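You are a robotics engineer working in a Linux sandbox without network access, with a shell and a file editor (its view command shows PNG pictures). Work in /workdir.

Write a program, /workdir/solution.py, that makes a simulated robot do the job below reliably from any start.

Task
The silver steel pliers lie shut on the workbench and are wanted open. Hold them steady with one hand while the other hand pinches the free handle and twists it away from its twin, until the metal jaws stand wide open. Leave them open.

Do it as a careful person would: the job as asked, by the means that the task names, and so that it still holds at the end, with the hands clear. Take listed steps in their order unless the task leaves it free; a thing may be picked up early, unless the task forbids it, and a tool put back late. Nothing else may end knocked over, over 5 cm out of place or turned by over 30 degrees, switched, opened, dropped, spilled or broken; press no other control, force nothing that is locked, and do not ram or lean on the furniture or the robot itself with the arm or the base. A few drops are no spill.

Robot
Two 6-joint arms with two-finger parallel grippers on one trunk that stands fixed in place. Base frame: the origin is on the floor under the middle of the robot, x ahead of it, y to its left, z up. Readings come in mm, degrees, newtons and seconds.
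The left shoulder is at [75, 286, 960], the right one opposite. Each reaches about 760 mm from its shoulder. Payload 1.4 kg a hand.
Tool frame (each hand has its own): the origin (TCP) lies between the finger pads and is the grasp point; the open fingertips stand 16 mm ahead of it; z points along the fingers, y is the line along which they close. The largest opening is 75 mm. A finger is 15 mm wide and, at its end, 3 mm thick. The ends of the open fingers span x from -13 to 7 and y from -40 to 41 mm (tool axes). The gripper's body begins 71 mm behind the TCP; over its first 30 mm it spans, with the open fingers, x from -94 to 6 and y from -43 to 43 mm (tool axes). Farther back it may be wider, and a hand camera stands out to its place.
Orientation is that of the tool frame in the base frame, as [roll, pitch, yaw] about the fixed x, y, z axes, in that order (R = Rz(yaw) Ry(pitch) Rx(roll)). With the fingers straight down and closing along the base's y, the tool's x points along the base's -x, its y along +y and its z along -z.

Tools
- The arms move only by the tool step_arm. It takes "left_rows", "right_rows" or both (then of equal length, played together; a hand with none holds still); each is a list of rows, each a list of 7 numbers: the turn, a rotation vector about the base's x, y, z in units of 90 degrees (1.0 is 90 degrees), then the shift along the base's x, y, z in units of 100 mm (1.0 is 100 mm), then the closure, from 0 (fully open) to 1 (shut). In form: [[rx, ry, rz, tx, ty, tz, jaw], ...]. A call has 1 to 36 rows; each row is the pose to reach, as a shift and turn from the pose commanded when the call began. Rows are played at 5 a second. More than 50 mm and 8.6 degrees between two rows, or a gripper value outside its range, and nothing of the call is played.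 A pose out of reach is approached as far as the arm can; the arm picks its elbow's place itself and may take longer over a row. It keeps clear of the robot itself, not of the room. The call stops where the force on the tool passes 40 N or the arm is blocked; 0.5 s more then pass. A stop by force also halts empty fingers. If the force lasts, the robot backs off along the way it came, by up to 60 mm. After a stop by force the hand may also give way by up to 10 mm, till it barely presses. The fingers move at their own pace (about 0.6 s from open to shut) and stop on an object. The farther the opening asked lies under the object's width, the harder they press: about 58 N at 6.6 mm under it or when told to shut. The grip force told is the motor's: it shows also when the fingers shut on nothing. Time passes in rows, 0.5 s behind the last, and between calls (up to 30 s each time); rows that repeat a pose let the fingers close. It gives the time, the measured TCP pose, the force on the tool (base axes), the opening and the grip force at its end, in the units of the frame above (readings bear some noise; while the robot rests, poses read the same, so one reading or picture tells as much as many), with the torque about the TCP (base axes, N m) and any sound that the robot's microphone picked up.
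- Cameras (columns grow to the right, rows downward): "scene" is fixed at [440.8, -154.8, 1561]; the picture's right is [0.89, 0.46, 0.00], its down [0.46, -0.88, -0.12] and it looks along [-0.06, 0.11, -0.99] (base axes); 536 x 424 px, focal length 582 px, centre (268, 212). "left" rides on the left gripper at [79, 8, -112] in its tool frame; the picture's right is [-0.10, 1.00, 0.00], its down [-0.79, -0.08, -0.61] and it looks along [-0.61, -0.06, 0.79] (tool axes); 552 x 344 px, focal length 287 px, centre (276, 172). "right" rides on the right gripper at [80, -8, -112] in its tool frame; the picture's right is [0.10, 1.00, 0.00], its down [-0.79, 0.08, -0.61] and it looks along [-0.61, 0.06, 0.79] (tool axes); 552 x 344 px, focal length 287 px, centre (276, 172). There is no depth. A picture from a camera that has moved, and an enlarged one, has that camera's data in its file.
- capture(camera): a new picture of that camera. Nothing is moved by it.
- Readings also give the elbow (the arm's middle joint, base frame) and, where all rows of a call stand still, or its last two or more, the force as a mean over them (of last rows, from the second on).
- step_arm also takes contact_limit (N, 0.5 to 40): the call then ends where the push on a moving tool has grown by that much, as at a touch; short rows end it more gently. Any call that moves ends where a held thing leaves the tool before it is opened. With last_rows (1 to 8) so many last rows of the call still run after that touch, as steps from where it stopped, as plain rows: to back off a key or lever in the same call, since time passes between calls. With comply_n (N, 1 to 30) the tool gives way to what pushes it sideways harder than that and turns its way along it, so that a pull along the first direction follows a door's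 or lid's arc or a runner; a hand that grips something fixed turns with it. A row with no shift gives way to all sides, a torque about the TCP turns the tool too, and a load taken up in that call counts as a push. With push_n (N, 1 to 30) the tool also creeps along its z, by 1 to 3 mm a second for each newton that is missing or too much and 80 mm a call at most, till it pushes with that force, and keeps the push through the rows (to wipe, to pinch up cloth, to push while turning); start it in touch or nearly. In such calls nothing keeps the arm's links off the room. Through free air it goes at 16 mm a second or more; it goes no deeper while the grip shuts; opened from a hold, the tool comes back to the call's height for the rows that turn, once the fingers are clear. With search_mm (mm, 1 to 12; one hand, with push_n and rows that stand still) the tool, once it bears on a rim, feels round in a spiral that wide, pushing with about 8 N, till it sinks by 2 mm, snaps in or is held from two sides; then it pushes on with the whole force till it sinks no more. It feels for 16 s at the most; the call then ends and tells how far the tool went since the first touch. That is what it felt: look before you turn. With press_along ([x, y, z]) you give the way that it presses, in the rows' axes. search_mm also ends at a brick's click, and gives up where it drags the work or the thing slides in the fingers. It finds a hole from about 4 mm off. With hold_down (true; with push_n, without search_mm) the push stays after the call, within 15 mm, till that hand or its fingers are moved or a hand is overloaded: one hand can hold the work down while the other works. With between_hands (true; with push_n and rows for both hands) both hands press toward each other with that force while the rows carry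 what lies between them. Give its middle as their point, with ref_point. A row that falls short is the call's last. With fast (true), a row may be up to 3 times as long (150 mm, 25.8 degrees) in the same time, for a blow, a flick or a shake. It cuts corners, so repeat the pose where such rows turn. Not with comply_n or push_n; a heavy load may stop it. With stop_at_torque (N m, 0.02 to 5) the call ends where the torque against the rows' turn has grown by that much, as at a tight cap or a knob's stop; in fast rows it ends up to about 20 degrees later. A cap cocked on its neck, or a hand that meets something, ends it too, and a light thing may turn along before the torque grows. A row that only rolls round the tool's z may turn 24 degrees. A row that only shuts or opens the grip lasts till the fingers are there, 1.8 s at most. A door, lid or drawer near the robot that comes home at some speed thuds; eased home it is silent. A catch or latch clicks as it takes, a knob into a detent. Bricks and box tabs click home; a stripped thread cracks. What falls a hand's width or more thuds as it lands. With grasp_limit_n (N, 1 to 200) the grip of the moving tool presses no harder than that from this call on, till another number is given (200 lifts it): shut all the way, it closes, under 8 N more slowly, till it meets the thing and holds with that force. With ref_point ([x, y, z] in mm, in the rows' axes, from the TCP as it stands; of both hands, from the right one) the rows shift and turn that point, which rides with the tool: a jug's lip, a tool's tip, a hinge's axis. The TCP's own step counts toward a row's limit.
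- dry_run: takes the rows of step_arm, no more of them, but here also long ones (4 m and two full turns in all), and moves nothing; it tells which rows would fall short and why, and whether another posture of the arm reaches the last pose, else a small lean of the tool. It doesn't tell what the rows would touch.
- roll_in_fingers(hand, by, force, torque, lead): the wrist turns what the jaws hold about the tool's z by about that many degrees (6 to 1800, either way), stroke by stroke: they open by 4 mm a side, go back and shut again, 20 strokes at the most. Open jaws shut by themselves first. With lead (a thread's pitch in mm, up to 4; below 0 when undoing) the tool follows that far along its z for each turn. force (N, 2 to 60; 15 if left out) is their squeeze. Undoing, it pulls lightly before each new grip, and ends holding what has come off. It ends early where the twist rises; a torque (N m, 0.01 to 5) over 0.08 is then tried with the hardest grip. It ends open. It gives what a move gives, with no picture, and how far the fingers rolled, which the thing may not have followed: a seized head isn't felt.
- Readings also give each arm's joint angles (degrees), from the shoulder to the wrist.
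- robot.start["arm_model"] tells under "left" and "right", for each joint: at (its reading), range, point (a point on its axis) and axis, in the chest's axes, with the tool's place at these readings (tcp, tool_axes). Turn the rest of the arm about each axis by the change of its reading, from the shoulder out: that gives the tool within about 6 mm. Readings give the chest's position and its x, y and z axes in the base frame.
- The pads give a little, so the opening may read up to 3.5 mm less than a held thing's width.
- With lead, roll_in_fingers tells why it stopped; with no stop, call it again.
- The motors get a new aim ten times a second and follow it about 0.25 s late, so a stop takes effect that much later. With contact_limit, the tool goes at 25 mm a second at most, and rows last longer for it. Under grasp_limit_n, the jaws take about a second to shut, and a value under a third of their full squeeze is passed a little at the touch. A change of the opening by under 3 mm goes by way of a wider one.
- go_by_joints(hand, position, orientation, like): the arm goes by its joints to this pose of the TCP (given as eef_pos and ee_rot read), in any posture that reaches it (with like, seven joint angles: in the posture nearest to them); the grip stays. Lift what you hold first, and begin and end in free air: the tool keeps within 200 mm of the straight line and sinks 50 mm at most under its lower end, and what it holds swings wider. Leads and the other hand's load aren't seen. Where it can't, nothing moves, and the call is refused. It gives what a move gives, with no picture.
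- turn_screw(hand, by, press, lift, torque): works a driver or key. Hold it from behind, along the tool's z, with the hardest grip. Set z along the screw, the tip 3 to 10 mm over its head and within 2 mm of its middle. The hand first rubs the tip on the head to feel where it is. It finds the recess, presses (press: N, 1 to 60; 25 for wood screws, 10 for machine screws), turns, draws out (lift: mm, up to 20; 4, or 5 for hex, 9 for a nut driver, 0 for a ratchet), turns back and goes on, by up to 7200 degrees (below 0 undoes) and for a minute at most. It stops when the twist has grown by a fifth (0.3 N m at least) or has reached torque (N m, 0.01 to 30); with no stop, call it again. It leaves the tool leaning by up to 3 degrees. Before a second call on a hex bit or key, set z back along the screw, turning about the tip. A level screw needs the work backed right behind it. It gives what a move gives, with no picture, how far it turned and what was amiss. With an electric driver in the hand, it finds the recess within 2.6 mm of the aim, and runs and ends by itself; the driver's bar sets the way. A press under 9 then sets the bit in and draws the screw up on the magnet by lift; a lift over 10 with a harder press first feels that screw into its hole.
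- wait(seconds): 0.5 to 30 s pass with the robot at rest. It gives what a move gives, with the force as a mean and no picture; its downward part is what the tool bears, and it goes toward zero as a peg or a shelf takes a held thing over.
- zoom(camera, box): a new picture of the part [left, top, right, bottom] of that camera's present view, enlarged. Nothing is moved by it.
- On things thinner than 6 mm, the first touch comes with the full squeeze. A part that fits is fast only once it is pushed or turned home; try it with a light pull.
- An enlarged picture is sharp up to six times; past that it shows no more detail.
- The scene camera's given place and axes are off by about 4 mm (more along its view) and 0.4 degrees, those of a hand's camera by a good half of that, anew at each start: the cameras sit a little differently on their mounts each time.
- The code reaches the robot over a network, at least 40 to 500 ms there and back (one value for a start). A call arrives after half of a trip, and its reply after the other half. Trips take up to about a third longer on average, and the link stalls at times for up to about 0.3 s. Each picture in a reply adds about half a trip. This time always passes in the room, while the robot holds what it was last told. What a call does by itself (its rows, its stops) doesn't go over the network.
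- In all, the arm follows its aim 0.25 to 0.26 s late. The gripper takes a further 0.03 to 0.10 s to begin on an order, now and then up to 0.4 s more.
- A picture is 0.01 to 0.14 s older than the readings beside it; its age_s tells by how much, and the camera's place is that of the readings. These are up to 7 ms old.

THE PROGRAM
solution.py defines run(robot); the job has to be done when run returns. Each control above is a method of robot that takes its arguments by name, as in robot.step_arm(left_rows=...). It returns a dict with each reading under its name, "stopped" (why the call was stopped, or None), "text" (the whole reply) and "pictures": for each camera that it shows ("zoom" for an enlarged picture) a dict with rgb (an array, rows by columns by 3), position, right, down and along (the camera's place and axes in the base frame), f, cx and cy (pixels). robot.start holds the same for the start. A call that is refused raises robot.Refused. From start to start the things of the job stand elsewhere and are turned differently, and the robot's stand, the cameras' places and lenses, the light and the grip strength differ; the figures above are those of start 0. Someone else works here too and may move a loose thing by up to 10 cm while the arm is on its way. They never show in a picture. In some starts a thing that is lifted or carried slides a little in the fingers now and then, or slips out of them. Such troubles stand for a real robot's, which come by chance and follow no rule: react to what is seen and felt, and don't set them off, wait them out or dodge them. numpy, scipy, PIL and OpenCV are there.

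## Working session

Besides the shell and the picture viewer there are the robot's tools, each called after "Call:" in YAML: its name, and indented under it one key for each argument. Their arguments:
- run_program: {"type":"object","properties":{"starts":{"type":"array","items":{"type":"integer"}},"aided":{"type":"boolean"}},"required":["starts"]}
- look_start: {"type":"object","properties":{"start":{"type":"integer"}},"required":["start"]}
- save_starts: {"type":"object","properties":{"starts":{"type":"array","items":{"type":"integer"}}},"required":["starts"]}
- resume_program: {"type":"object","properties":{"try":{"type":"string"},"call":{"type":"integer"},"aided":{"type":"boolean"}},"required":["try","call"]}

Start 0 reads:
time: 0.0
left_eef_pos: [263.3, 75.6, 987.5]
left_ee_rot: [179.8, 0.4, 179.8]
left_ft_force: [-0.2, 0.3, -0.3]
left_torque: [-0.01, 0.0, -0.04]
left_width: 75.0
left_finger_force: 0.0
left_joint angles: [42.5, 13.4, 0.0, 87.7, 78.7, 90.4, 42.2]
left_elbow: [120.0, 245.0, 1216.9]
right_eef_pos: [317.6, -234.3, 957.2]
right_ee_rot: [179.5, 0.3, 179.9]
right_ft_force: [0.0, 0.2, -0.5]
right_torque: [-0.01, -0.02, 0.01]
right_width: 75.0
right_finger_force: 0.2
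right_joint angles: [12.0, 7.8, 0.0, 101.4, 70.4, 89.6, 12.2]
right_elbow: [113.8, -288.1, 1222.1]
chest position: [-0.0, -0.1, 959.9]
chest axes: [[1.0, -0.0002, 0.0], [0.0002, 1.0, 0.0], [0.0, 0.0, 1.0]]
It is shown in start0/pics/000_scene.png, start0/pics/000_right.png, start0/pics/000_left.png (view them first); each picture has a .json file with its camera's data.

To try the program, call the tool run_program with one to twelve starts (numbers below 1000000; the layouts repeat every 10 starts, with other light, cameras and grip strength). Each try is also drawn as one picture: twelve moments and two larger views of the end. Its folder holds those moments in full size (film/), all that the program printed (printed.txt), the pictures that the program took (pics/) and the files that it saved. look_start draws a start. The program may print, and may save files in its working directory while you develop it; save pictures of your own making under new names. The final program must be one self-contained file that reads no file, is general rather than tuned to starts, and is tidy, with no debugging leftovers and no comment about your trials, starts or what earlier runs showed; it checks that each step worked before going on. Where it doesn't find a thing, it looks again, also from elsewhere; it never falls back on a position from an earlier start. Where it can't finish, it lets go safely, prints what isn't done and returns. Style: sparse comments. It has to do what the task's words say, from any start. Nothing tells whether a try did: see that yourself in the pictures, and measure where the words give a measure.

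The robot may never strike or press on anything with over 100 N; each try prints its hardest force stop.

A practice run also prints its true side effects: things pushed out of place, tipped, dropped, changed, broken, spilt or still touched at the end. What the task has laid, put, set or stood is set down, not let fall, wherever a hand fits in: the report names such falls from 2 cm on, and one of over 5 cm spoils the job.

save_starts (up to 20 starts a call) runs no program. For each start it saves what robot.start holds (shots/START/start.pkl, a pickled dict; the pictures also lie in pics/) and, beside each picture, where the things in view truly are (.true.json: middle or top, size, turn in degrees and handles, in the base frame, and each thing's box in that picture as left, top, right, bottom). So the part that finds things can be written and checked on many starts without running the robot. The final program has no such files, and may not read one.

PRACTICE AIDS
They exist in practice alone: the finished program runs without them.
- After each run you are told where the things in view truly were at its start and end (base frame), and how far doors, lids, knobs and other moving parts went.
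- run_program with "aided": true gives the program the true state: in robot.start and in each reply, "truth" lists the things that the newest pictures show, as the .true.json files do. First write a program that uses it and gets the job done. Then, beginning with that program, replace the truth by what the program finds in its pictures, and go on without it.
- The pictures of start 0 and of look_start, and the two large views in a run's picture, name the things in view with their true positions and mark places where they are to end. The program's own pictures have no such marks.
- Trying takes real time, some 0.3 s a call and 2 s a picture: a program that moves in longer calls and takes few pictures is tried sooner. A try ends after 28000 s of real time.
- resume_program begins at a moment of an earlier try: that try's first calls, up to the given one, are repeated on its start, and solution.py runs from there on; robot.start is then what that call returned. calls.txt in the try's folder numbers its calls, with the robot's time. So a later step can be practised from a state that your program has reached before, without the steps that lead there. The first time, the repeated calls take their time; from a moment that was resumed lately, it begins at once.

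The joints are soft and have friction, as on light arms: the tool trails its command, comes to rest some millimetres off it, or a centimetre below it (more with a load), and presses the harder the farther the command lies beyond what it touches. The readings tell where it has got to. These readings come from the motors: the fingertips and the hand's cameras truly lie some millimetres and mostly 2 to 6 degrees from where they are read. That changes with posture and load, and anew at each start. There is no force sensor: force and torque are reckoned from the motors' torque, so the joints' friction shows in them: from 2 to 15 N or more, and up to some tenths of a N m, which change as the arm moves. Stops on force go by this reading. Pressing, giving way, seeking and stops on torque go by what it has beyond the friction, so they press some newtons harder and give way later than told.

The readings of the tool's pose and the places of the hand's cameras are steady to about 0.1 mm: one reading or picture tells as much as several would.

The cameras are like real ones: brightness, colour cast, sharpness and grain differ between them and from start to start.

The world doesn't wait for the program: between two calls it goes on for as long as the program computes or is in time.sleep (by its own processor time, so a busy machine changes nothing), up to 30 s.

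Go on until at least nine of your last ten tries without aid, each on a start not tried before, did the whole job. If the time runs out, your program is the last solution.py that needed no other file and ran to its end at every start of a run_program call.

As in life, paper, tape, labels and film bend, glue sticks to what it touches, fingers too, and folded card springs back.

```bash
cd /workdir; ls -laR . | head -60; cat start0/pics/*.json; nproc; python3 -c "import sys; print(sys.version)"; pip list 2>/dev/null
```

```text
.:
total 16
drwxr-xr-x  4 agent agent 4096 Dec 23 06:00 .
drwxr-xr-x 22 root  root  4096 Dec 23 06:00 ..
drwxr-xr-x  2 agent agent 4096 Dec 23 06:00 pics
drwxr-xr-x  3 agent agent 4096 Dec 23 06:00 start0

./pics:
total 8
drwxr-xr-x 2 agent agent 4096 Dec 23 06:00 .
drwxr-xr-x 4 agent agent 4096 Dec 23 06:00 ..

./start0:
total 12
drwxr-xr-x 3 agent agent 4096 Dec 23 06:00 .
drwxr-xr-x 4 agent agent 4096 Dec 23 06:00 ..
drwxr-xr-x 2 agent agent 4096 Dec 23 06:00 pics

./start0/pics:
total 912
drwxr-xr-x 2 agent agent   4096 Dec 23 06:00 .
drwxr-xr-x 3 agent agent   4096 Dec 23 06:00 ..
-rw-r--r-- 1 agent agent    195 Jan  1  1970 000_left.json
-rw-r--r-- 1 agent agent 257209 Jan  1  1970 000_left.png
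-rw-r--r-- 1 agent agent    196 Jan  1  1970 000_right.json
-rw-r--r-- 1 agent agent 265362 Jan  1  1970 000_right.png
-rw-r--r-- 1 agent agent    195 Jan  1  1970 000_scene.json
-rw-r--r-- 1 agent agent 387005 Jan  1  1970 000_scene.png
{"position": [182.9, 82.8, 1099.4], "right": [0.1013, 0.9948, 0.0041], "down": [0.7826, -0.0823, 0.617], "along": [0.6142, -0.0594, -0.7869], "f": 286.9, "cx": 276.0, "cy": 172.0, "age_s": 0.033}{"position": [238.4, -243.2, 1069.2], "right": [-0.095, 0.9954, 0.0089], "down": [0.7836, 0.0693, 0.6174], "along": [0.6139, 0.0656, -0.7866], "f": 286.9, "cx": 276.0, "cy": 172.0, "age_s": 0.026}{"position": [440.8, -154.8, 1561.0], "right": [0.8884, 0.4591, 0.0], "down": [0.4555, -0.8814, -0.125], "along": [-0.0574, 0.1111, -0.9922], "f": 582.5, "cx": 268.0, "cy": 212.0, "age_s": 0.048}2
3.13.15 (main, Aug  5 2026, 12:25:43) [GCC 15.3.0]
```

View /workdir/start0/pics/000_scene.png

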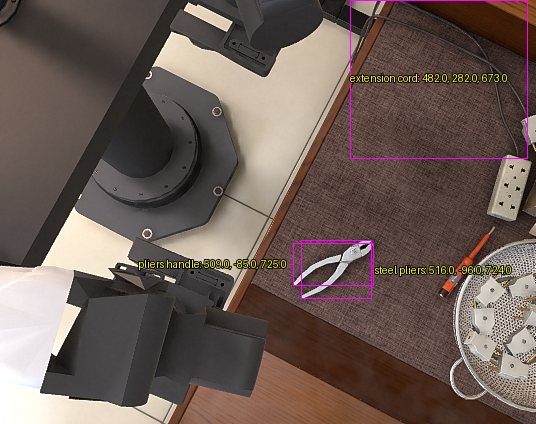

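View /workdir/start0/pics/000_right.png

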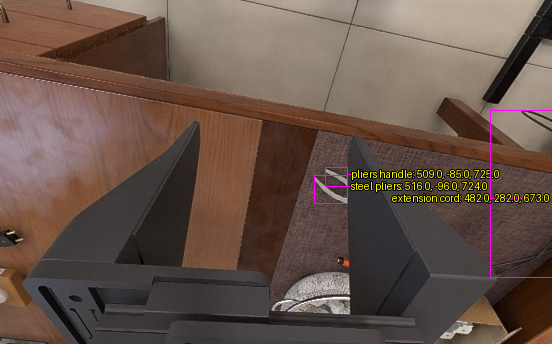

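View /workdir/start0/pics/000_left.png

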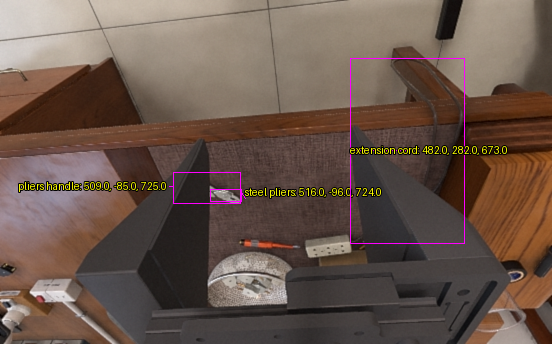

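Call:
save_starts:
  starts: [0,1,2,3,4,5,6,7,8,9,10,11,12,13,14,15,16,17,18,19]

```text
shots/0: start.pkl, pics/000_scene.true.json, pics/000_right.true.json, pics/000_left.true.json
shots/1: start.pkl, pics/000_scene.true.json, pics/000_right.true.json, pics/000_left.true.json
shots/2: start.pkl, pics/000_scene.true.json, pics/000_right.true.json, pics/000_left.true.json
shots/3: start.pkl, pics/000_scene.true.json, pics/000_right.true.json, pics/000_left.true.json
shots/4: start.pkl, pics/000_scene.true.json, pics/000_right.true.json, pics/000_left.true.json
shots/5: start.pkl, pics/000_scene.true.json, pics/000_right.true.json, pics/000_left.true.json
shots/6: start.pkl, pics/000_scene.true.json, pics/000_right.true.json, pics/000_left.true.json
shots/7: start.pkl, pics/000_scene.true.json, pics/000_right.true.json, pics/000_left.true.json
shots/8: start.pkl, pics/000_scene.true.json, pics/000_right.true.json, pics/000_left.true.json
shots/9: start.pkl, pics/000_scene.true.json, pics/000_right.true.json, pics/000_left.true.json
shots/10: start.pkl, pics/000_scene.true.json, pics/000_right.true.json, pics/000_left.true.json
shots/11: start.pkl, pics/000_scene.true.json, pics/000_right.true.json, pics/000_left.true.json
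shots/12: start.pkl, pics/000_scene.true.json, pics/000_right.true.json, pics/000_left.true.json
shots/13: start.pkl, pics/000_scene.true.json, pics/000_right.true.json, pics/000_left.true.json
shots/14: start.pkl, pics/000_scene.true.json, pics/000_right.true.json, pics/000_left.true.json
shots/15: start.pkl, pics/000_scene.true.json, pics/000_right.true.json, pics/000_left.true.json
shots/16: start.pkl, pics/000_scene.true.json, pics/000_right.true.json, pics/000_left.true.json
shots/17: start.pkl, pics/000_scene.true.json, pics/000_right.true.json, pics/000_left.true.json
shots/18: start.pkl, pics/000_scene.true.json, pics/000_right.true.json, pics/000_left.true.json
shots/19: start.pkl, pics/000_scene.true.json, pics/000_right.true.json, pics/000_left.true.json
```

Call:
look_start:
  start: 1

```text
time: 0.0
left_eef_pos: [345.9, 188.5, 940.7]
left_ee_rot: [-179.6, -0.1, 179.9]
left_ft_force: [0.3, 0.4, 0.4]
left_torque: [-0.03, 0.01, 0.0]
left_width: 75.1
left_finger_force: 0.1
left_joint angles: [18.5, 17.2, 0.0, 93.7, 69.1, 89.6, 18.4]
left_elbow: [153.1, 269.1, 1211.8]
right_eef_pos: [266.0, -57.1, 973.4]
right_ee_rot: [179.4, -0.1, -179.9]
right_ft_force: [-0.8, 0.4, -0.3]
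right_torque: [0.01, 0.0, 0.0]
right_width: 75.1
right_finger_force: 0.1
right_joint angles: [44.0, 16.5, 0.0, 87.2, 75.9, 89.5, 43.8]
right_elbow: [127.9, -234.0, 1213.2]
chest position: [-0.1, 0.1, 960.0]
chest axes: [[1.0, -0.0002, 0.0], [0.0002, 1.0, 0.0], [0.0, 0.0, 1.0]]
pictures: runs/002_start1/pics/000_scene.png, runs/002_start1/pics/000_right.png, runs/002_start1/pics/000_left.png
```

```bash
cd /workdir; ls shots/0 shots/0/pics; cat shots/0/pics/000_scene.true.json; echo; for i in 0 1 2 3 4 5 6 7 8 9 10 11; do echo $i; python3 -c "
import json
for t in json.load(open('shots/$i/pics/000_scene.true.json')): print('  ',t)"; done
python3 -c "
import pickle
d=pickle.load(open('shots/0/start.pkl','rb'))
for k,v in d.items():
    if k=='pictures':
        for kk,vv in v.items(): print(kk,{a:(b if a!='rgb' else b.shape) for a,b in vv.items()})
    else: print(k,v)
"
```

```text
shots/0:
pics
start.pkl

shots/0/pics:
000_left.json
000_left.png
000_left.true.json
000_right.json
000_right.png
000_right.true.json
000_scene.json
000_scene.png
000_scene.true.json
{"time_s": 0.0, "things": [{"name": "steel pliers", "centre": [516.0, -96.0, 724.0], "size": [109.0, 73.0, 8.0], "yaw": -81.0, "tilt": 0, "foot_top_z": [720.0, 728.0], "box": [301, 240, 371, 298]}, {"name": "pliers handle", "centre": [509.0, -85.0, 725.0], "moves": "turns", "axis": [0.0, 0.0, -1.0], "pivot": [527.0, -61.0, 724.0], "now": 0.0, "shut_open": [0.0, 36.0], "box": [293, 243, 373, 285]}, {"name": "extension cord", "centre": [482.0, 282.0, 673.0], "corners": [[663.0, 238.0, 727.0], [393.0, 321.0, 557.0], [393.0, 264.0, 567.0], [679.0, 168.0, 727.0]], "top_z": 727.0, "box": [350, 0, 527, 158]}]}
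0
   time_s
   things
1
   time_s
   things
2
   time_s
   things
3
   time_s
   things
4
   time_s
   things
5
   time_s
   things
6
   time_s
   things
7
   time_s
   things
8
   time_s
   things
9
   time_s
   things
10
   time_s
   things
11
   time_s
   things
stopped None
text time: 0.0
left_eef_pos: [263.3, 75.6, 987.5]
left_ee_rot: [179.8, 0.4, 179.8]
left_ft_force: [-0.2, 0.3, -0.3]
left_torque: [-0.01, 0.0, -0.04]
left_width: 75.0
left_finger_force: 0.0
left_joint angles: [42.5, 13.4, 0.0, 87.7, 78.7, 90.4, 42.2]
left_elbow: [120.0, 245.0, 1216.9]
right_eef_pos: [317.6, -234.3, 957.2]
right_ee_rot: [179.5, 0.3, 179.9]
right_ft_force: [0.0, 0.2, -0.5]
right_torque: [-0.01, -0.02, 0.01]
right_width: 75.0
right_finger_force: 0.2
right_joint angles: [12.0, 7.8, 0.0, 101.4, 70.4, 89.6, 12.2]
right_elbow: [113.8, -288.1, 1222.1]
chest position: [-0.0, -0.1, 959.9]
chest axes: [[1.0, -0.0002, 0.0], [0.0002, 1.0, 0.0], [0.0, 0.0, 1.0]]
time 0.0
left_eef_pos [263.3, 75.6, 987.5]
left_ee_rot [179.8, 0.4, 179.8]
left_ft_force [-0.2, 0.3, -0.3]
left_torque [-0.01, 0.0, -0.04]
left_width 75.0
left_finger_force 0.0
left_joint angles [42.5, 13.4, 0.0, 87.7, 78.7, 90.4, 42.2]
left_elbow [120.0, 245.0, 1216.9]
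right_eef_pos [317.6, -234.3, 957.2]
right_ee_rot [179.5, 0.3, 179.9]
right_ft_force [0.0, 0.2, -0.5]
right_torque [-0.01, -0.02, 0.01]
right_width 75.0
right_finger_force 0.2
right_joint angles [12.0, 7.8, 0.0, 101.4, 70.4, 89.6, 12.2]
right_elbow [113.8, -288.1, 1222.1]
chest position [-0.0, -0.1, 959.9]
chest axes [[1.0, -0.0002, 0.0], [0.0002, 1.0, 0.0], [0.0, 0.0, 1.0]]
scene {'position': array([ 440.8, -154.8, 1561. ]), 'right': array([0.8884, 0.4591, 0.    ]), 'down': array([ 0.4555, -0.8814, -0.125 ]), 'along': array([-0.0574,  0.1111, -0.9922]), 'f': 582.5, 'cx': 268.0, 'cy': 212.0, 'age_s': 0.048, 'rgb': (424, 536, 3)}
right {'position': array([ 238.4, -243.2, 1069.2]), 'right': array([-0.095 ,  0.9954,  0.0089]), 'down': array([0.7836, 0.0693, 0.6174]), 'along': array([ 0.6139,  0.0656, -0.7866]), 'f': 286.9, 'cx': 276.0, 'cy': 172.0, 'age_s': 0.026, 'rgb': (344, 552, 3)}
left {'position': array([ 182.9,   82.8, 1099.4]), 'right': array([0.1013, 0.9948, 0.0041]), 'down': array([ 0.7826, -0.0823,  0.617 ]), 'along': array([ 0.6142, -0.0594, -0.7869]), 'f': 286.9, 'cx': 276.0, 'cy': 172.0, 'age_s': 0.033, 'rgb': (344, 552, 3)}
arm_model {'left': {'at': [42.47, 13.42, 0.0, 87.75, 78.67, 90.39, 42.25], 'range': [[-148.0, 173.0], [-88.0, 118.0], [0.0, 0.0], [2.0, 175.0], [-88.0, 88.0], [2.0, 178.0], [-118.0, 118.0]], 'point': [[60.0, 300.0, -40.9], [74.7, 286.5, 0.0], [74.7, 286.5, 0.0], [119.9, 245.1, 256.8], [305.8, 75.0, 268.2], [335.1, 48.2, 194.3], [306.2, 74.9, 158.9]], 'axis': [[0.0, 0.0, -1.0], [0.6752, 0.7376, 0.0], [0.0, 0.0, 0.0], [0.6752, 0.7376, 0.0], [0.6752, 0.7376, 0.0], [0.7376, -0.6752, 0.0029], [-0.0068, -0.003, 1.0]], 'slides': [False, False, False, False, False, False, False], 'tcp': [263.1, 75.5, 27.6], 'tool_axes': [[-1.0, 0.0039, -0.0068], [0.0039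, 1.0, 0.0031], [0.0068, 0.003, -1.0]]}, 'right': {'at': [12.02, 7.78, 0.0, 101.43, 70.35, 89.56, 12.15], 'range': [[-148.0, 173.0], [-88.0, 118.0], [0.0, 0.0], [2.0, 175.0], [-88.0, 88.0], [2.0, 178.0], [-118.0, 118.0]], 'point': [[60.0, -300.0, -40.9], [79.6, -295.8, 0.0], [79.6, -295.8, 0.0], [114.5, -288.4, 261.6], [360.1, -236.1, 237.6], [399.3, -227.8, 164.0], [360.9, -235.7, 128.3]], 'axis': [[0.0, 0.0, 1.0], [-0.2082, 0.9781, 0.0], [0.0, 0.0, 0.0], [-0.2082, 0.9781, 0.0], [-0.2082, 0.9781, 0.0], [-0.9781, -0.2082, -0.0077], [0.0059, 0.0092, -0.9999]], 'slides': [False, False, False, False, False, False, False], 'tcp': [317.6, -234.4, -2.9], 'tool_axes': [[-1.0, 0.0023, -0.0059], [0.0023, 1.0, 0.0092], [0.0059, 0.0092, -0.9999]]}}
```

```bash
cd /workdir; mkdir -p dev; cat > dev/mont.py <<'E'
import sys
from PIL import Image, ImageDraw
def mont(paths,out,cols=3,scale=1.0,labels=None):
    ims=[Image.open(p).convert('RGB') if isinstance(p,str) else Image.fromarray(p) for p in paths]
    ims=[i.resize((int(i.width*scale),int(i.height*scale)),Image.LANCZOS) for i in ims]
    w=max(i.width for i in ims);h=max(i.height for i in ims)
    rows=(len(ims)+cols-1)//cols
    M=Image.new('RGB',(w*cols,h*rows))
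    d=ImageDraw.Draw(M)
    for k,i in enumerate(ims):
        M.paste(i,((k%cols)*w,(k//cols)*h))
        l=labels[k] if labels else (paths[k] if isinstance(paths[k],str) else str(k))
        d.text(((k%cols)*w+3,(k//cols)*h+3),str(l)[-50:],fill=(255,255,0))
    M.save(out)
if __name__=='__main__':
    mont(sys.argv[4:],sys.argv[1],int(sys.argv[2]),float(sys.argv[3]))
E
python3 dev/mont.py dev/m.png 4 0.9 shots/{0,1,2,3,4,5,6,7,8,9,10,11}/pics/000_scene.png
```

```text
(no output)
```

View /workdir/dev/m.png

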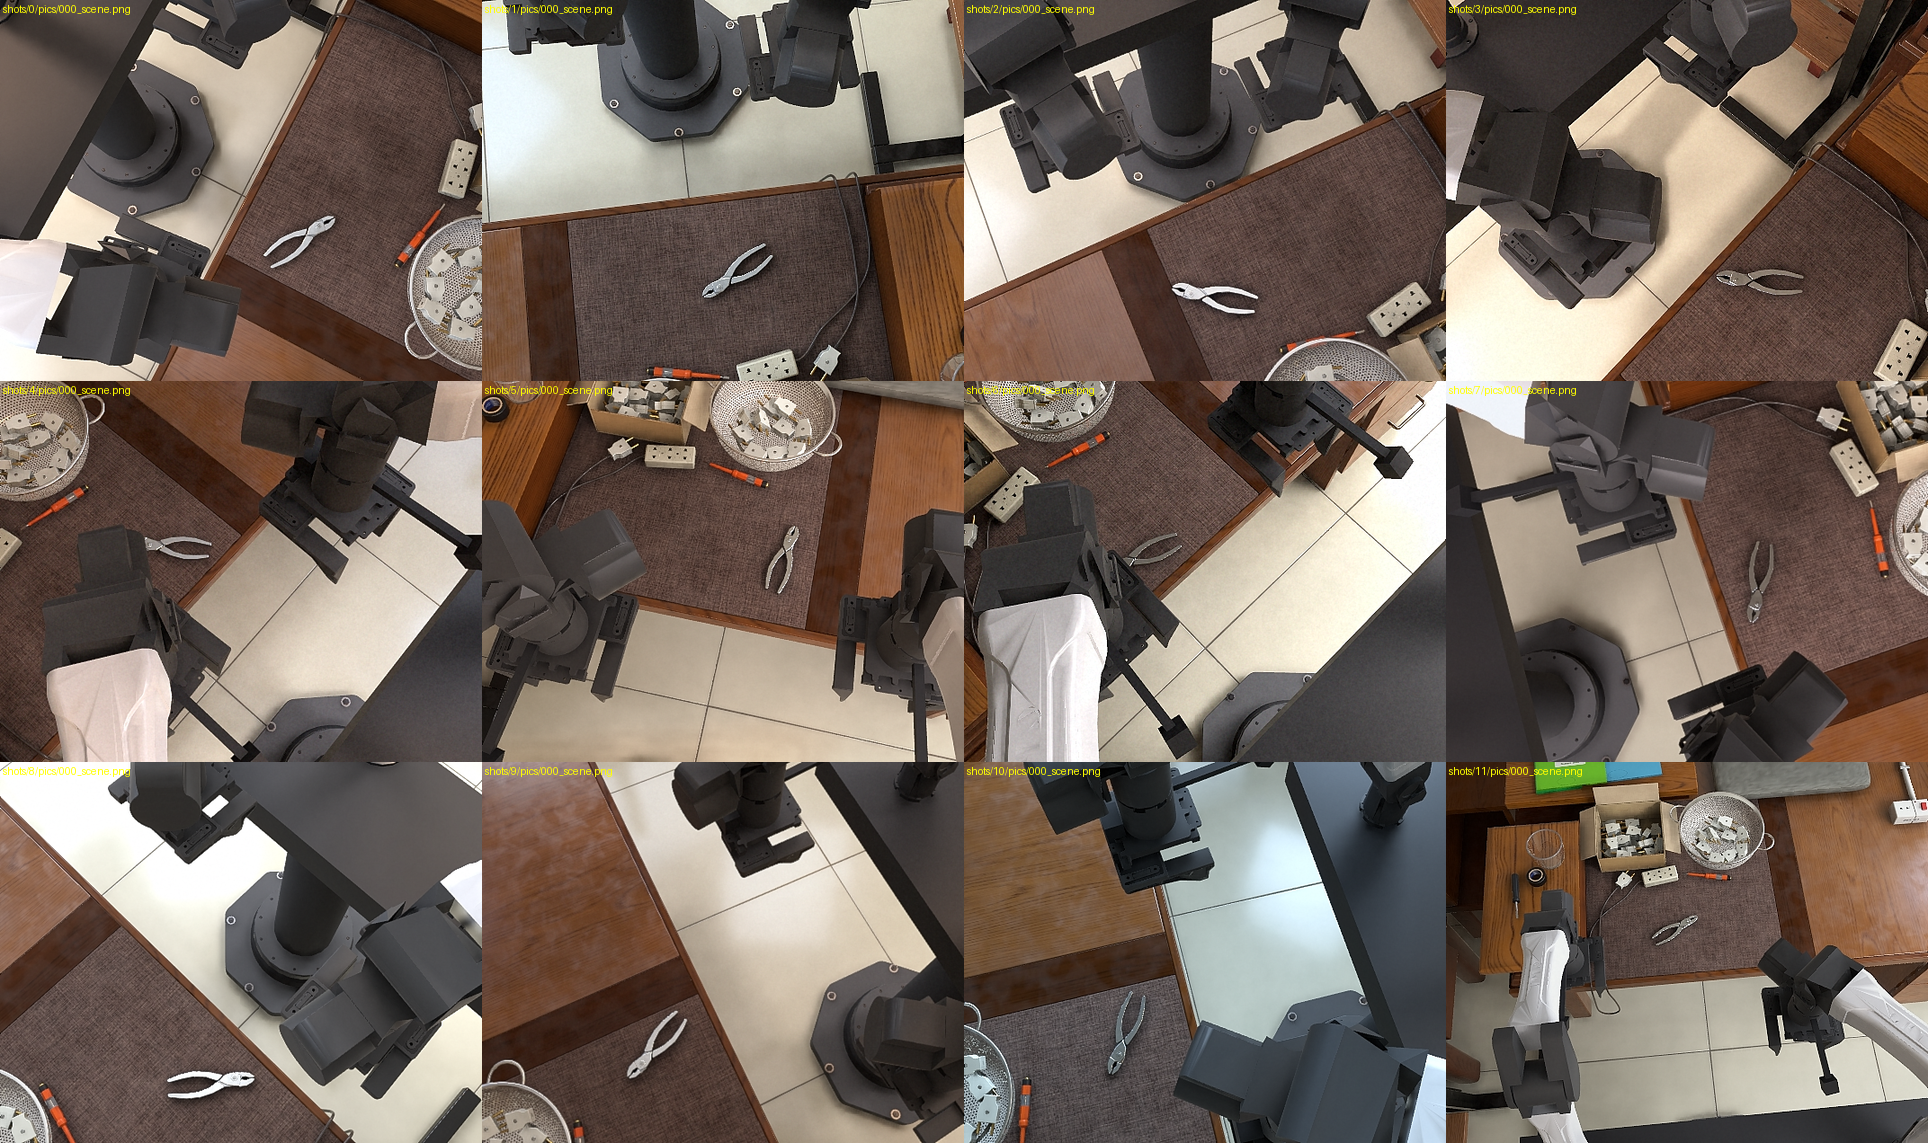

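```bash
cd /workdir; python3 -c "
import json,pickle
for i in range(20):
    d=pickle.load(open(f'shots/{i}/start.pkl','rb'))
    s=d['pictures']['scene']
    print(i,'cam',s['position'],s['along'],s['f'],s['rgb'].shape,'L',d['left_eef_pos'],'R',d['right_eef_pos'], d['pictures']['left']['f'],d['pictures']['left']['rgb'].shape)
    for t in json.load(open(f'shots/{i}/pics/000_scene.true.json'))['things']:
        t.pop('box')
        if 'plier' in t['name']: print('    ',t)
        else: print('    ',t['name'],t['centre'])
"
```

```text
0 cam [ 440.8 -154.8 1561. ] [-0.0574  0.1111 -0.9922] 582.5 (424, 536, 3) L [263.3, 75.6, 987.5] R [317.6, -234.3, 957.2] 286.9 (344, 552, 3)
     {'name': 'steel pliers', 'centre': [516.0, -96.0, 724.0], 'size': [109.0, 73.0, 8.0], 'yaw': -81.0, 'tilt': 0, 'foot_top_z': [720.0, 728.0]}
     {'name': 'pliers handle', 'centre': [509.0, -85.0, 725.0], 'moves': 'turns', 'axis': [0.0, 0.0, -1.0], 'pivot': [527.0, -61.0, 724.0], 'now': 0.0, 'shut_open': [0.0, 36.0]}
     extension cord [482.0, 282.0, 673.0]
1 cam [ 620.    71.6 1575.5] [-0.1356  0.0171 -0.9906] 582.5 (424, 536, 3) L [345.9, 188.5, 940.7] R [266.0, -57.1, 973.4] 286.9 (344, 552, 3)
     {'name': 'steel pliers', 'centre': [630.0, 94.0, 724.0], 'size': [109.0, 73.0, 8.0], 'yaw': 157.0, 'tilt': 0, 'foot_top_z': [720.0, 728.0]}
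     {'name': 'pliers handle', 'centre': [642.0, 94.0, 725.0], 'moves': 'turns', 'axis': [0.0, 0.0, -1.0], 'pivot': [653.0, 66.0, 724.0], 'now': 0.0, 'shut_open': [0.0, 36.0]}
     extension cord [582.0, 282.0, 673.0]
2 cam [ 610.3 -202.1 1529. ] [-0.2405  0.11   -0.9644] 582.5 (424, 536, 3) L [332.9, 28.0, 886.2] R [307.4, -246.1, 938.2] 286.9 (344, 552, 3)
     {'name': 'steel pliers', 'centre': [552.0, -163.0, 724.0], 'size': [109.0, 73.0, 8.0], 'yaw': 93.0, 'tilt': 0, 'foot_top_z': [720.0, 728.0]}
     {'name': 'pliers handle', 'centre': [557.0, -174.0, 725.0], 'moves': 'turns', 'axis': [0.0, 0.0, -1.0], 'pivot': [537.0, -196.0, 724.0], 'now': 0.0, 'shut_open': [0.0, 36.0]}
     extension cord [482.0, 232.0, 673.0]
     three-way socket block [687.0, 73.0, 730.0]
     orange tester screwdriver [680.0, -49.0, 726.0]
     plug cover [683.0, 170.0, 731.0]
     brass pin [693.0, 148.0, 726.0]
     lead plug [683.0, 170.0, 724.0]
     white plug [722.0, -71.0, 740.0]
     white plug [741.0, 97.0, 756.0]
     white plug [739.0, 89.0, 731.0]
     white plug [762.0, 70.0, 766.0]
     white plug [728.0, -109.0, 733.0]
3 cam [ 556.2 -111.2 1503.3] [-0.241   0.2581 -0.9356] 582.5 (424, 536, 3) L [295.3, 157.3, 981.7] R [321.3, -85.4, 915.1] 286.9 (344, 552, 3)
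     {'name': 'steel pliers', 'centre': [523.0, 70.0, 724.0], 'size': [109.0, 73.0, 8.0], 'yaw': 76.0, 'tilt': 0, 'foot_top_z': [720.0, 728.0]}
     {'name': 'pliers handle', 'centre': [525.0, 58.0, 725.0], 'moves': 'turns', 'axis': [0.0, 0.0, -1.0], 'pivot': [499.0, 43.0, 724.0], 'now': 0.0, 'shut_open': [0.0, 36.0]}
     extension cord [532.0, 282.0, 673.0]
4 cam [ 260.5   69.2 1525. ] [ 0.1959 -0.2276 -0.9538] 582.5 (424, 536, 3) L [324.2, 75.0, 940.4] R [293.2, -156.8, 984.3] 286.9 (344, 552, 3)
     {'name': 'steel pliers', 'centre': [540.0, -80.0, 724.0], 'size': [109.0, 73.0, 8.0], 'yaw': -107.0, 'tilt': 0, 'foot_top_z': [720.0, 728.0]}
     {'name': 'pliers handle', 'centre': [538.0, -68.0, 725.0], 'moves': 'turns', 'axis': [0.0, 0.0, -1.0], 'pivot': [565.0, -54.0, 724.0], 'now': 0.0, 'shut_open': [0.0, 36.0]}
     extension cord [532.0, 282.0, 673.0]
5 cam [ 202.4 -141.7 1543.9] [ 0.379   0.082  -0.9217] 582.5 (424, 536, 3) L [271.0, 45.6, 965.9] R [334.0, -290.5, 932.4] 286.9 (344, 552, 3)
     {'name': 'steel pliers', 'centre': [580.0, -168.0, 724.0], 'size': [109.0, 73.0, 8.0], 'yaw': -150.0, 'tilt': 0, 'foot_top_z': [720.0, 728.0]}
     {'name': 'pliers handle', 'centre': [587.0, -158.0, 725.0], 'moves': 'turns', 'axis': [0.0, 0.0, -1.0], 'pivot': [616.0, -166.0, 724.0], 'now': 0.0, 'shut_open': [0.0, 36.0]}
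     extension cord [532.0, 232.0, 673.0]
6 cam [ 223.3   95.  1513.4] [ 0.2011 -0.1923 -0.9605] 582.5 (424, 536, 3) L [316.0, 108.2, 934.0] R [349.8, -183.5, 946.9] 286.9 (344, 552, 3)
     {'name': 'steel pliers', 'centre': [473.0, -10.0, 724.0], 'size': [109.0, 73.0, 8.0], 'yaw': -71.0, 'tilt': 0, 'foot_top_z': [720.0, 728.0]}
     {'name': 'pliers handle', 'centre': [465.0, -1.0, 725.0], 'moves': 'turns', 'axis': [0.0, 0.0, -1.0], 'pivot': [478.0, 26.0, 724.0], 'now': 0.0, 'shut_open': [0.0, 36.0]}
     extension cord [482.0, 232.0, 673.0]
     orange tester screwdriver [680.0, -49.0, 726.0]
     plug cover [683.0, 170.0, 731.0]
     three-way socket block [687.0, 73.0, 730.0]
     lead plug [683.0, 170.0, 724.0]
     brass pin [693.0, 148.0, 726.0]
     white plug [722.0, -71.0, 740.0]
     white plug [728.0, -109.0, 733.0]
     white plug [747.0, -150.0, 737.0]
7 cam [ 370.4  -82.8 1525.6] [ 0.0678  0.2039 -0.9766] 582.5 (424, 536, 3) L [309.3, 128.4, 958.4] R [361.8, -152.4, 927.0] 286.9 (344, 552, 3)
     {'name': 'steel pliers', 'centre': [522.0, 47.0, 724.0], 'size': [109.0, 73.0, 8.0], 'yaw': 100.0, 'tilt': 0, 'foot_top_z': [720.0, 728.0]}
     {'name': 'pliers handle', 'centre': [528.0, 36.0, 725.0], 'moves': 'turns', 'axis': [0.0, 0.0, -1.0], 'pivot': [511.0, 12.0, 724.0], 'now': 0.0, 'shut_open': [0.0, 36.0]}
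     extension cord [532.0, 332.0, 673.0]
     orange tester screwdriver [730.0, 51.0, 726.0]
8 cam [ 504.   226.1 1522.7] [-0.2218 -0.2148 -0.9511] 582.5 (424, 536, 3) L [305.9, 249.9, 941.9] R [270.2, -43.0, 987.7] 286.9 (344, 552, 3)
     {'name': 'steel pliers', 'centre': [493.0, 167.0, 724.0], 'size': [109.0, 73.0, 8.0], 'yaw': 0.0, 'tilt': 0, 'foot_top_z': [720.0, 728.0]}
     {'name': 'pliers handle', 'centre': [482.0, 163.0, 725.0], 'moves': 'turns', 'axis': [0.0, 0.0, -1.0], 'pivot': [461.0, 184.0, 724.0], 'now': 0.0, 'shut_open': [0.0, 36.0]}
     extension cord [482.0, 332.0, 673.0]Traceback (most recent call last):
  File "<string>", line 8, in <module>
    t.pop('box')
    ~~~~~^^^^^^^
KeyError: 'box'
```

```bash
cd /workdir; python3 dev/mont.py dev/m.png 4 0.9 shots/{12,13,14,15,16,17,18,19}/pics/000_scene.png; python3 -c "
from PIL import Image
im=Image.open('shots/0/pics/000_scene.png').crop((280,220,390,310)).resize((1100,900),Image.BICUBIC); im.save('dev/c.png')"
```

```text
(no output)
```

View /workdir/dev/m.png

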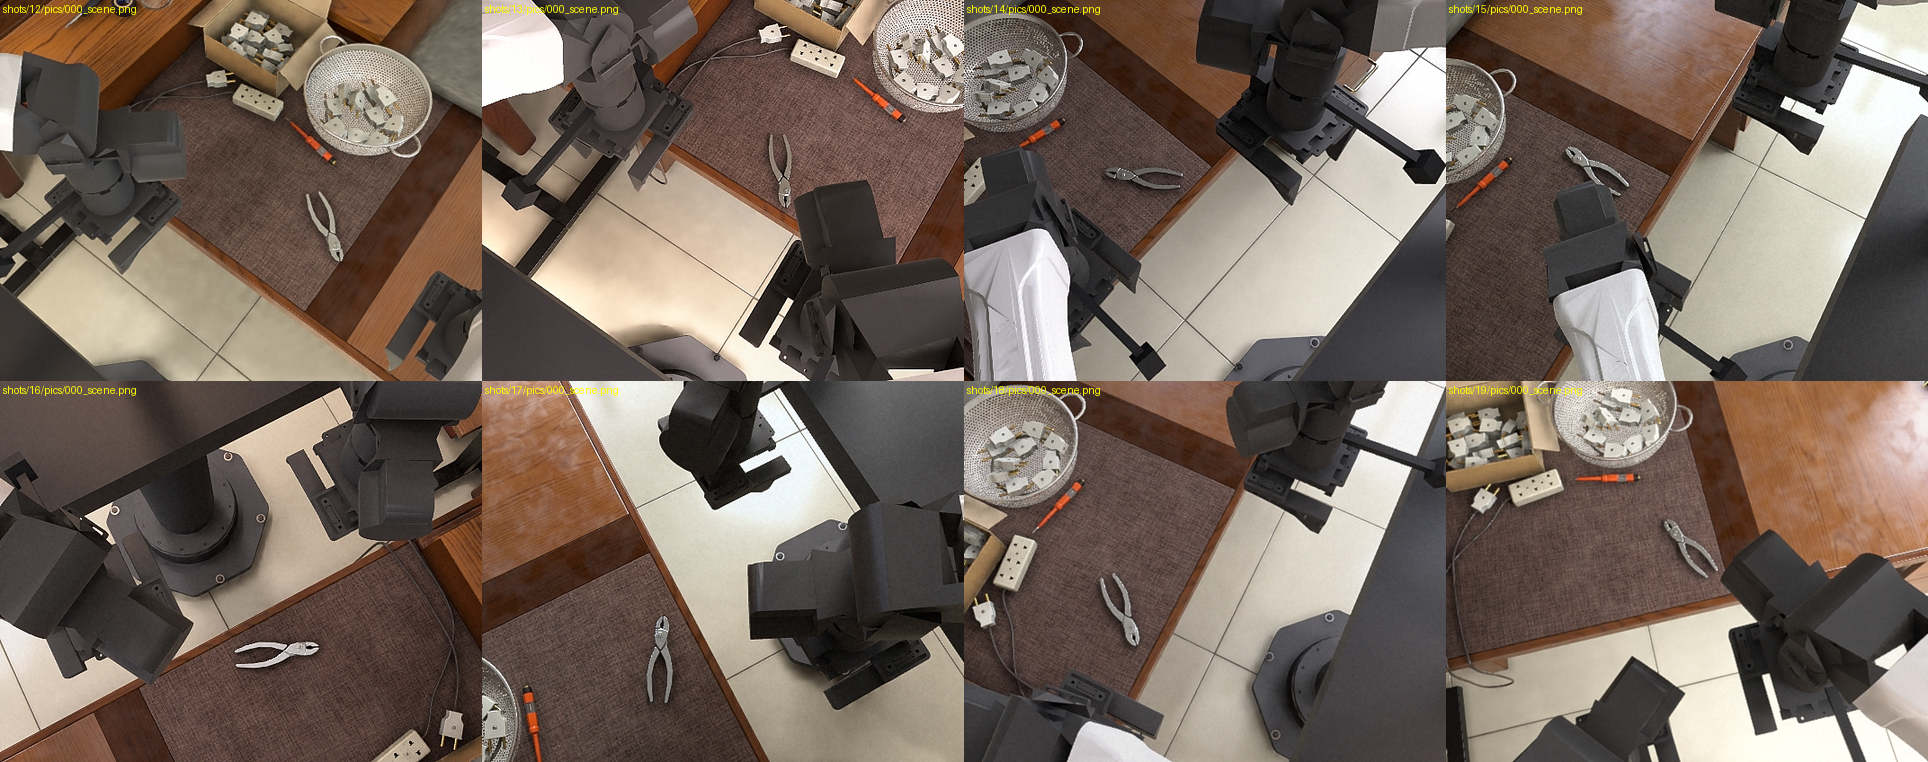

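View /workdir/dev/c.png

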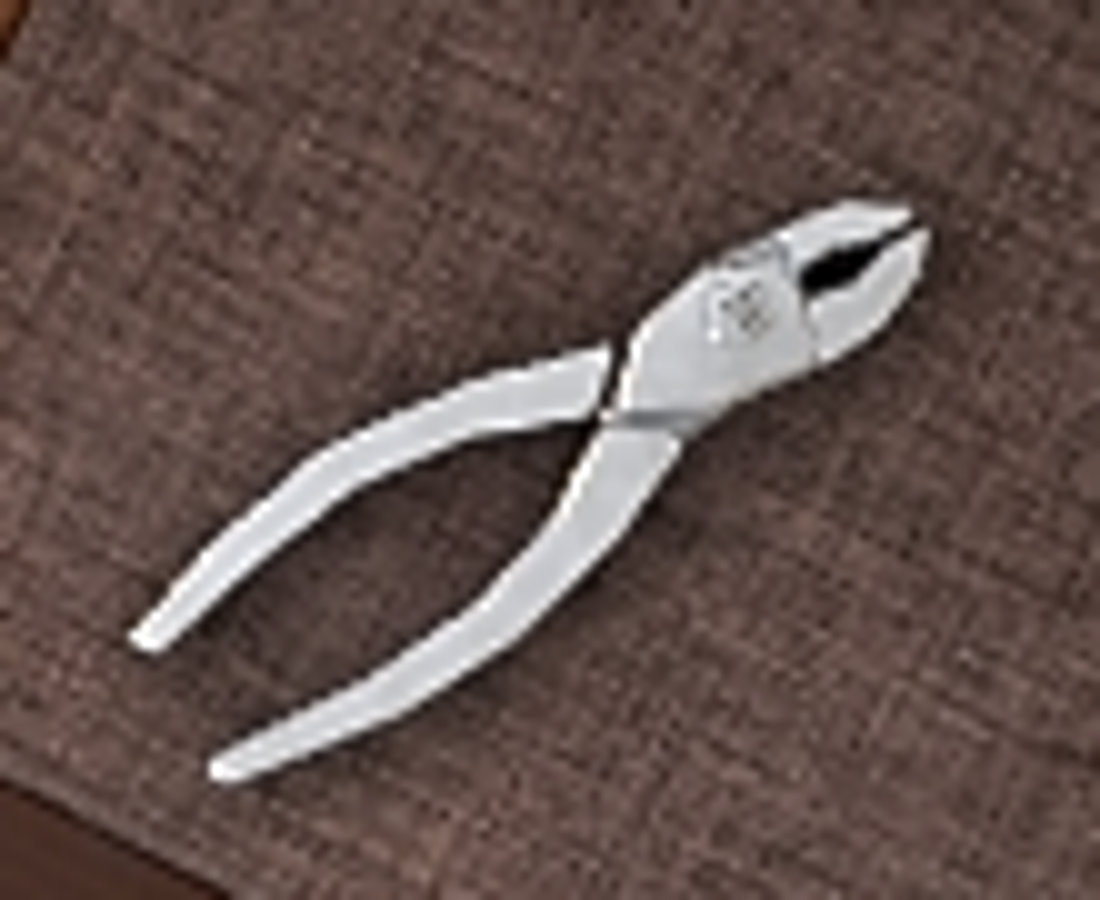

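```bash
cd /workdir; python3 -c "
import json,pickle,numpy as np
for i in range(20):
    d=pickle.load(open(f'shots/{i}/start.pkl','rb'))
    s=d['pictures']['scene']
    print(i,'cam',s['position'],s['along'],s['f'],s['rgb'].shape,'L',d['left_eef_pos'],'R',d['right_eef_pos'], d['pictures']['left']['f'],d['pictures']['left']['rgb'].shape)
    T={t['name']:t for t in json.load(open(f'shots/{i}/pics/000_scene.true.json'))['things']}
    p=T['steel pliers'];h=T.get('pliers handle',{})
    print('     ',p['centre'],p['yaw'],p['size'],p['foot_top_z'],h.get('centre'),h.get('pivot'),h.get('axis'),h.get('shut_open'), T.get('extension cord',{}).get('centre'))
"; python3 - <<'E'
import json
seen={}
for i in range(20):
  for c in ['scene','left','right']:
    for t in json.load(open(f'/workdir/shots/{i}/pics/000_{c}.true.json'))['things']:
        if i%10==1 and t['name'] not in seen: seen[t['name']]=t; print(i,t)
E
```

```text
0 cam [ 440.8 -154.8 1561. ] [-0.0574  0.1111 -0.9922] 582.5 (424, 536, 3) L [263.3, 75.6, 987.5] R [317.6, -234.3, 957.2] 286.9 (344, 552, 3)
      [516.0, -96.0, 724.0] -81.0 [109.0, 73.0, 8.0] [720.0, 728.0] [509.0, -85.0, 725.0] [527.0, -61.0, 724.0] [0.0, 0.0, -1.0] [0.0, 36.0] [482.0, 282.0, 673.0]
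1 cam [ 620.    71.6 1575.5] [-0.1356  0.0171 -0.9906] 582.5 (424, 536, 3) L [345.9, 188.5, 940.7] R [266.0, -57.1, 973.4] 286.9 (344, 552, 3)
      [630.0, 94.0, 724.0] 157.0 [109.0, 73.0, 8.0] [720.0, 728.0] [642.0, 94.0, 725.0] [653.0, 66.0, 724.0] [0.0, 0.0, -1.0] [0.0, 36.0] [582.0, 282.0, 673.0]
2 cam [ 610.3 -202.1 1529. ] [-0.2405  0.11   -0.9644] 582.5 (424, 536, 3) L [332.9, 28.0, 886.2] R [307.4, -246.1, 938.2] 286.9 (344, 552, 3)
      [552.0, -163.0, 724.0] 93.0 [109.0, 73.0, 8.0] [720.0, 728.0] [557.0, -174.0, 725.0] [537.0, -196.0, 724.0] [0.0, 0.0, -1.0] [0.0, 36.0] [482.0, 232.0, 673.0]
3 cam [ 556.2 -111.2 1503.3] [-0.241   0.2581 -0.9356] 582.5 (424, 536, 3) L [295.3, 157.3, 981.7] R [321.3, -85.4, 915.1] 286.9 (344, 552, 3)
      [523.0, 70.0, 724.0] 76.0 [109.0, 73.0, 8.0] [720.0, 728.0] [525.0, 58.0, 725.0] [499.0, 43.0, 724.0] [0.0, 0.0, -1.0] [0.0, 36.0] [532.0, 282.0, 673.0]
4 cam [ 260.5   69.2 1525. ] [ 0.1959 -0.2276 -0.9538] 582.5 (424, 536, 3) L [324.2, 75.0, 940.4] R [293.2, -156.8, 984.3] 286.9 (344, 552, 3)
      [540.0, -80.0, 724.0] -107.0 [109.0, 73.0, 8.0] [720.0, 728.0] [538.0, -68.0, 725.0] [565.0, -54.0, 724.0] [0.0, 0.0, -1.0] [0.0, 36.0] [532.0, 282.0, 673.0]
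5 cam [ 202.4 -141.7 1543.9] [ 0.379   0.082  -0.9217] 582.5 (424, 536, 3) L [271.0, 45.6, 965.9] R [334.0, -290.5, 932.4] 286.9 (344, 552, 3)
      [580.0, -168.0, 724.0] -150.0 [109.0, 73.0, 8.0] [720.0, 728.0] [587.0, -158.0, 725.0] [616.0, -166.0, 724.0] [0.0, 0.0, -1.0] [0.0, 36.0] [532.0, 232.0, 673.0]
6 cam [ 223.3   95.  1513.4] [ 0.2011 -0.1923 -0.9605] 582.5 (424, 536, 3) L [316.0, 108.2, 934.0] R [349.8, -183.5, 946.9] 286.9 (344, 552, 3)
      [473.0, -10.0, 724.0] -71.0 [109.0, 73.0, 8.0] [720.0, 728.0] [465.0, -1.0, 725.0] [478.0, 26.0, 724.0] [0.0, 0.0, -1.0] [0.0, 36.0] [482.0, 232.0, 673.0]
7 cam [ 370.4  -82.8 1525.6] [ 0.0678  0.2039 -0.9766] 582.5 (424, 536, 3) L [309.3, 128.4, 958.4] R [361.8, -152.4, 927.0] 286.9 (344, 552, 3)
      [522.0, 47.0, 724.0] 100.0 [109.0, 73.0, 8.0] [720.0, 728.0] [528.0, 36.0, 725.0] [511.0, 12.0, 724.0] [0.0, 0.0, -1.0] [0.0, 36.0] [532.0, 332.0, 673.0]
8 cam [ 504.   226.1 1522.7] [-0.2218 -0.2148 -0.9511] 582.5 (424, 536, 3) L [305.9, 249.9, 941.9] R [270.2, -43.0, 987.7] 286.9 (344, 552, 3)
      [493.0, 167.0, 724.0] 0.0 [109.0, 73.0, 8.0] [720.0, 728.0] [482.0, 163.0, 725.0] [461.0, 184.0, 724.0] [0.0, 0.0, -1.0] [0.0, 36.0] [482.0, 332.0, 673.0]
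9 cam [ 582.4   75.  1555.8] [-0.1552 -0.3295 -0.9313] 582.5 (424, 536, 3) L [317.9, 97.2, 936.7] R [335.3, -258.3, 947.5] 286.9 (344, 552, 3)
      [615.0, -120.0, 724.0] -115.0 [109.0, 73.0, 8.0] [720.0, 728.0] [616.0, -108.0, 725.0] [644.0, -98.0, 724.0] [0.0, 0.0, -1.0] [0.0, 36.0] [582.0, 282.0, 673.0]
10 cam [ 436.8  109.  1522. ] [-0.0884 -0.3481 -0.9333] 582.5 (424, 536, 3) L [321.4, 90.2, 969.5] R [366.1, -235.4, 968.2] 286.9 (344, 552, 3)
      [516.0, -96.0, 724.0] -81.0 [109.0, 73.0, 8.0] [720.0, 728.0] [509.0, -85.0, 725.0] [527.0, -61.0, 724.0] [0.0, 0.0, -1.0] [0.0, 36.0] [482.0, 282.0, 673.0]
11 cam [  88.1  112.9 1926.8] [ 0.3687 -0.0355 -0.9289] 582.5 (424, 536, 3) L [420.1, 303.5, 912.6] R [255.5, -94.1, 1000.3] 286.9 (344, 552, 3)
      [630.0, 94.0, 724.0] 157.0 [109.0, 73.0, 8.0] [720.0, 728.0] [642.0, 94.0, 725.0] [653.0, 66.0, 724.0] [0.0, 0.0, -1.0] [0.0, 36.0] [582.0, 282.0, 673.0]
12 cam [ 192.5 -263.  1535.7] [ 0.3577  0.2715 -0.8935] 582.5 (424, 536, 3) L [273.6, 17.4, 926.9] R [373.3, -379.2, 921.5] 286.9 (344, 552, 3)
      [552.0, -163.0, 724.0] 93.0 [109.0, 73.0, 8.0] [720.0, 728.0] [557.0, -174.0, 725.0] [537.0, -196.0, 724.0] [0.0, 0.0, -1.0] [0.0, 36.0] [482.0, 232.0, 673.0]
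13 cam [ 223.8  -10.  1536.6] [ 0.258   0.1709 -0.9509] 582.5 (424, 536, 3) L [331.7, 215.5, 956.6] R [260.5, -80.1, 995.4] 286.9 (344, 552, 3)
      [523.0, 71.0, 724.0] 77.0 [109.0, 73.0, 8.0] [720.0, 728.0] [525.0, 59.0, 725.0] [499.0, 43.0, 724.0] [0.0, 0.0, -1.0] [0.0, 36.0] [532.0, 282.0, 673.0]
14 cam [ 231.7  103.  1528.2] [ 0.2438 -0.2713 -0.9311] 582.5 (424, 536, 3) L [378.5, 114.0, 908.0] R [300.5, -144.0, 994.6] 286.9 (344, 552, 3)
      [540.0, -80.0, 724.0] -107.0 [109.0, 73.0, 8.0] [720.0, 728.0] [538.0, -68.0, 725.0] [565.0, -54.0, 724.0] [0.0, 0.0, -1.0] [0.0, 36.0] [532.0, 282.0, 673.0]
15 cam [ 269.8   78.7 1520.2] [ 0.1871 -0.3329 -0.9242] 582.5 (424, 536, 3) L [332.7, 25.5, 887.0] R [284.5, -272.6, 973.7] 286.9 (344, 552, 3)
      [580.0, -168.0, 724.0] -149.0 [109.0, 73.0, 8.0] [720.0, 728.0] [587.0, -158.0, 725.0] [616.0, -166.0, 724.0] [0.0, 0.0, -1.0] [0.0, 36.0] [532.0, 232.0, 673.0]
16 cam [ 462.2  -60.2 1540.4] [-0.155   0.0834 -0.9844] 582.5 (424, 536, 3) L [303.7, 139.5, 956.2] R [298.3, -150.1, 968.9] 286.9 (344, 552, 3)
      [473.0, -10.0, 724.0] -71.0 [109.0, 73.0, 8.0] [720.0, 728.0] [465.0, -1.0, 725.0] [478.0, 26.0, 724.0] [0.0, 0.0, -1.0] [0.0, 36.0] [482.0, 232.0, 673.0]
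17 cam [ 501.7  191.7 1512.1] [-0.1468 -0.2749 -0.9502] 582.5 (424, 536, 3) L [300.9, 147.1, 963.0] R [316.1, -100.3, 935.1] 286.9 (344, 552, 3)
      [522.0, 47.0, 724.0] 100.0 [109.0, 73.0, 8.0] [720.0, 728.0] [528.0, 36.0, 725.0] [511.0, 12.0, 724.0] [0.0, 0.0, -1.0] [0.0, 36.0] [532.0, 332.0, 673.0]
18 cam [ 277.5  290.  1548.3] [ 0.1381 -0.2791 -0.9503] 582.5 (424, 536, 3) L [332.3, 346.9, 976.3] R [269.3, -37.5, 971.8] 286.9 (344, 552, 3)
      [493.0, 167.0, 724.0] 0.0 [109.0, 73.0, 8.0] [720.0, 728.0] [482.0, 163.0, 725.0] [461.0, 184.0, 724.0] [0.0, 0.0, -1.0] [0.0, 36.0] [482.0, 332.0, 673.0]
19 cam [ 299.3  -44.3 1577.1] [ 0.3106 -0.0734 -0.9477] 582.5 (424, 536, 3) L [266.9, 41.6, 945.0] R [292.1, -161.8, 1010.6] 286.9 (344, 552, 3)
      [615.0, -120.0, 724.0] -115.0 [109.0, 73.0, 8.0] [720.0, 728.0] [616.0, -108.0, 725.0] [644.0, -98.0, 724.0] [0.0, 0.0, -1.0] [0.0, 36.0] None
1 {'name': 'steel pliers', 'centre': [630.0, 94.0, 724.0], 'size': [109.0, 73.0, 8.0], 'yaw': 157.0, 'tilt': 0, 'foot_top_z': [720.0, 728.0], 'box': [247, 271, 316, 332]}
1 {'name': 'pliers handle', 'centre': [642.0, 94.0, 725.0], 'moves': 'turns', 'axis': [0.0, 0.0, -1.0], 'pivot': [653.0, 66.0, 724.0], 'now': 0.0, 'shut_open': [0.0, 36.0], 'box': [245, 284, 324, 329]}
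1 {'name': 'extension cord', 'centre': [582.0, 282.0, 673.0], 'corners': [[763.0, 238.0, 727.0], [493.0, 321.0, 557.0], [493.0, 264.0, 567.0], [779.0, 168.0, 727.0]], 'top_z': 727.0, 'box': [348, 191, 433, 403]}
11 {'name': 'black screwdriver', 'centre': [716.0, 470.0, 814.0], 'size': [18.0, 18.0, 121.0], 'yaw': 95.0, 'tilt': 91, 'foot_top_z': [803.0, 824.0], 'box': [73, 124, 82, 174]}
11 {'name': 'insulating tape roll', 'centre': [764.0, 421.0, 814.0], 'size': [47.0, 45.0, 18.0], 'yaw': -70.0, 'tilt': 0, 'foot_top_z': [805.0, 823.0], 'box': [89, 117, 113, 139]}
11 {'name': 'glass cup', 'centre': [816.0, 389.0, 839.0], 'size': [85.0, 83.0, 68.0], 'yaw': -90.0, 'tilt': 0, 'foot_top_z': [805.0, 873.0], 'box': [89, 74, 132, 120]}
11 {'name': 'plug cover', 'centre': [783.0, 220.0, 731.0], 'size': [28.0, 37.0, 7.0], 'yaw': 48.0, 'tilt': 0, 'foot_top_z': [728.0, 735.0], 'box': [188, 123, 206, 140]}
11 {'name': 'lead plug', 'centre': [783.0, 220.0, 724.0], 'size': [28.0, 7.0, 37.0], 'yaw': 48.0, 'tilt': 90, 'foot_top_z': [720.0, 727.0], 'box': [189, 130, 207, 142]}
11 {'name': 'three-way socket block', 'centre': [786.0, 124.0, 730.0], 'size': [37.0, 90.0, 21.0], 'yaw': -171.0, 'tilt': 0, 'foot_top_z': [720.0, 741.0], 'box': [218, 115, 258, 140]}
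```

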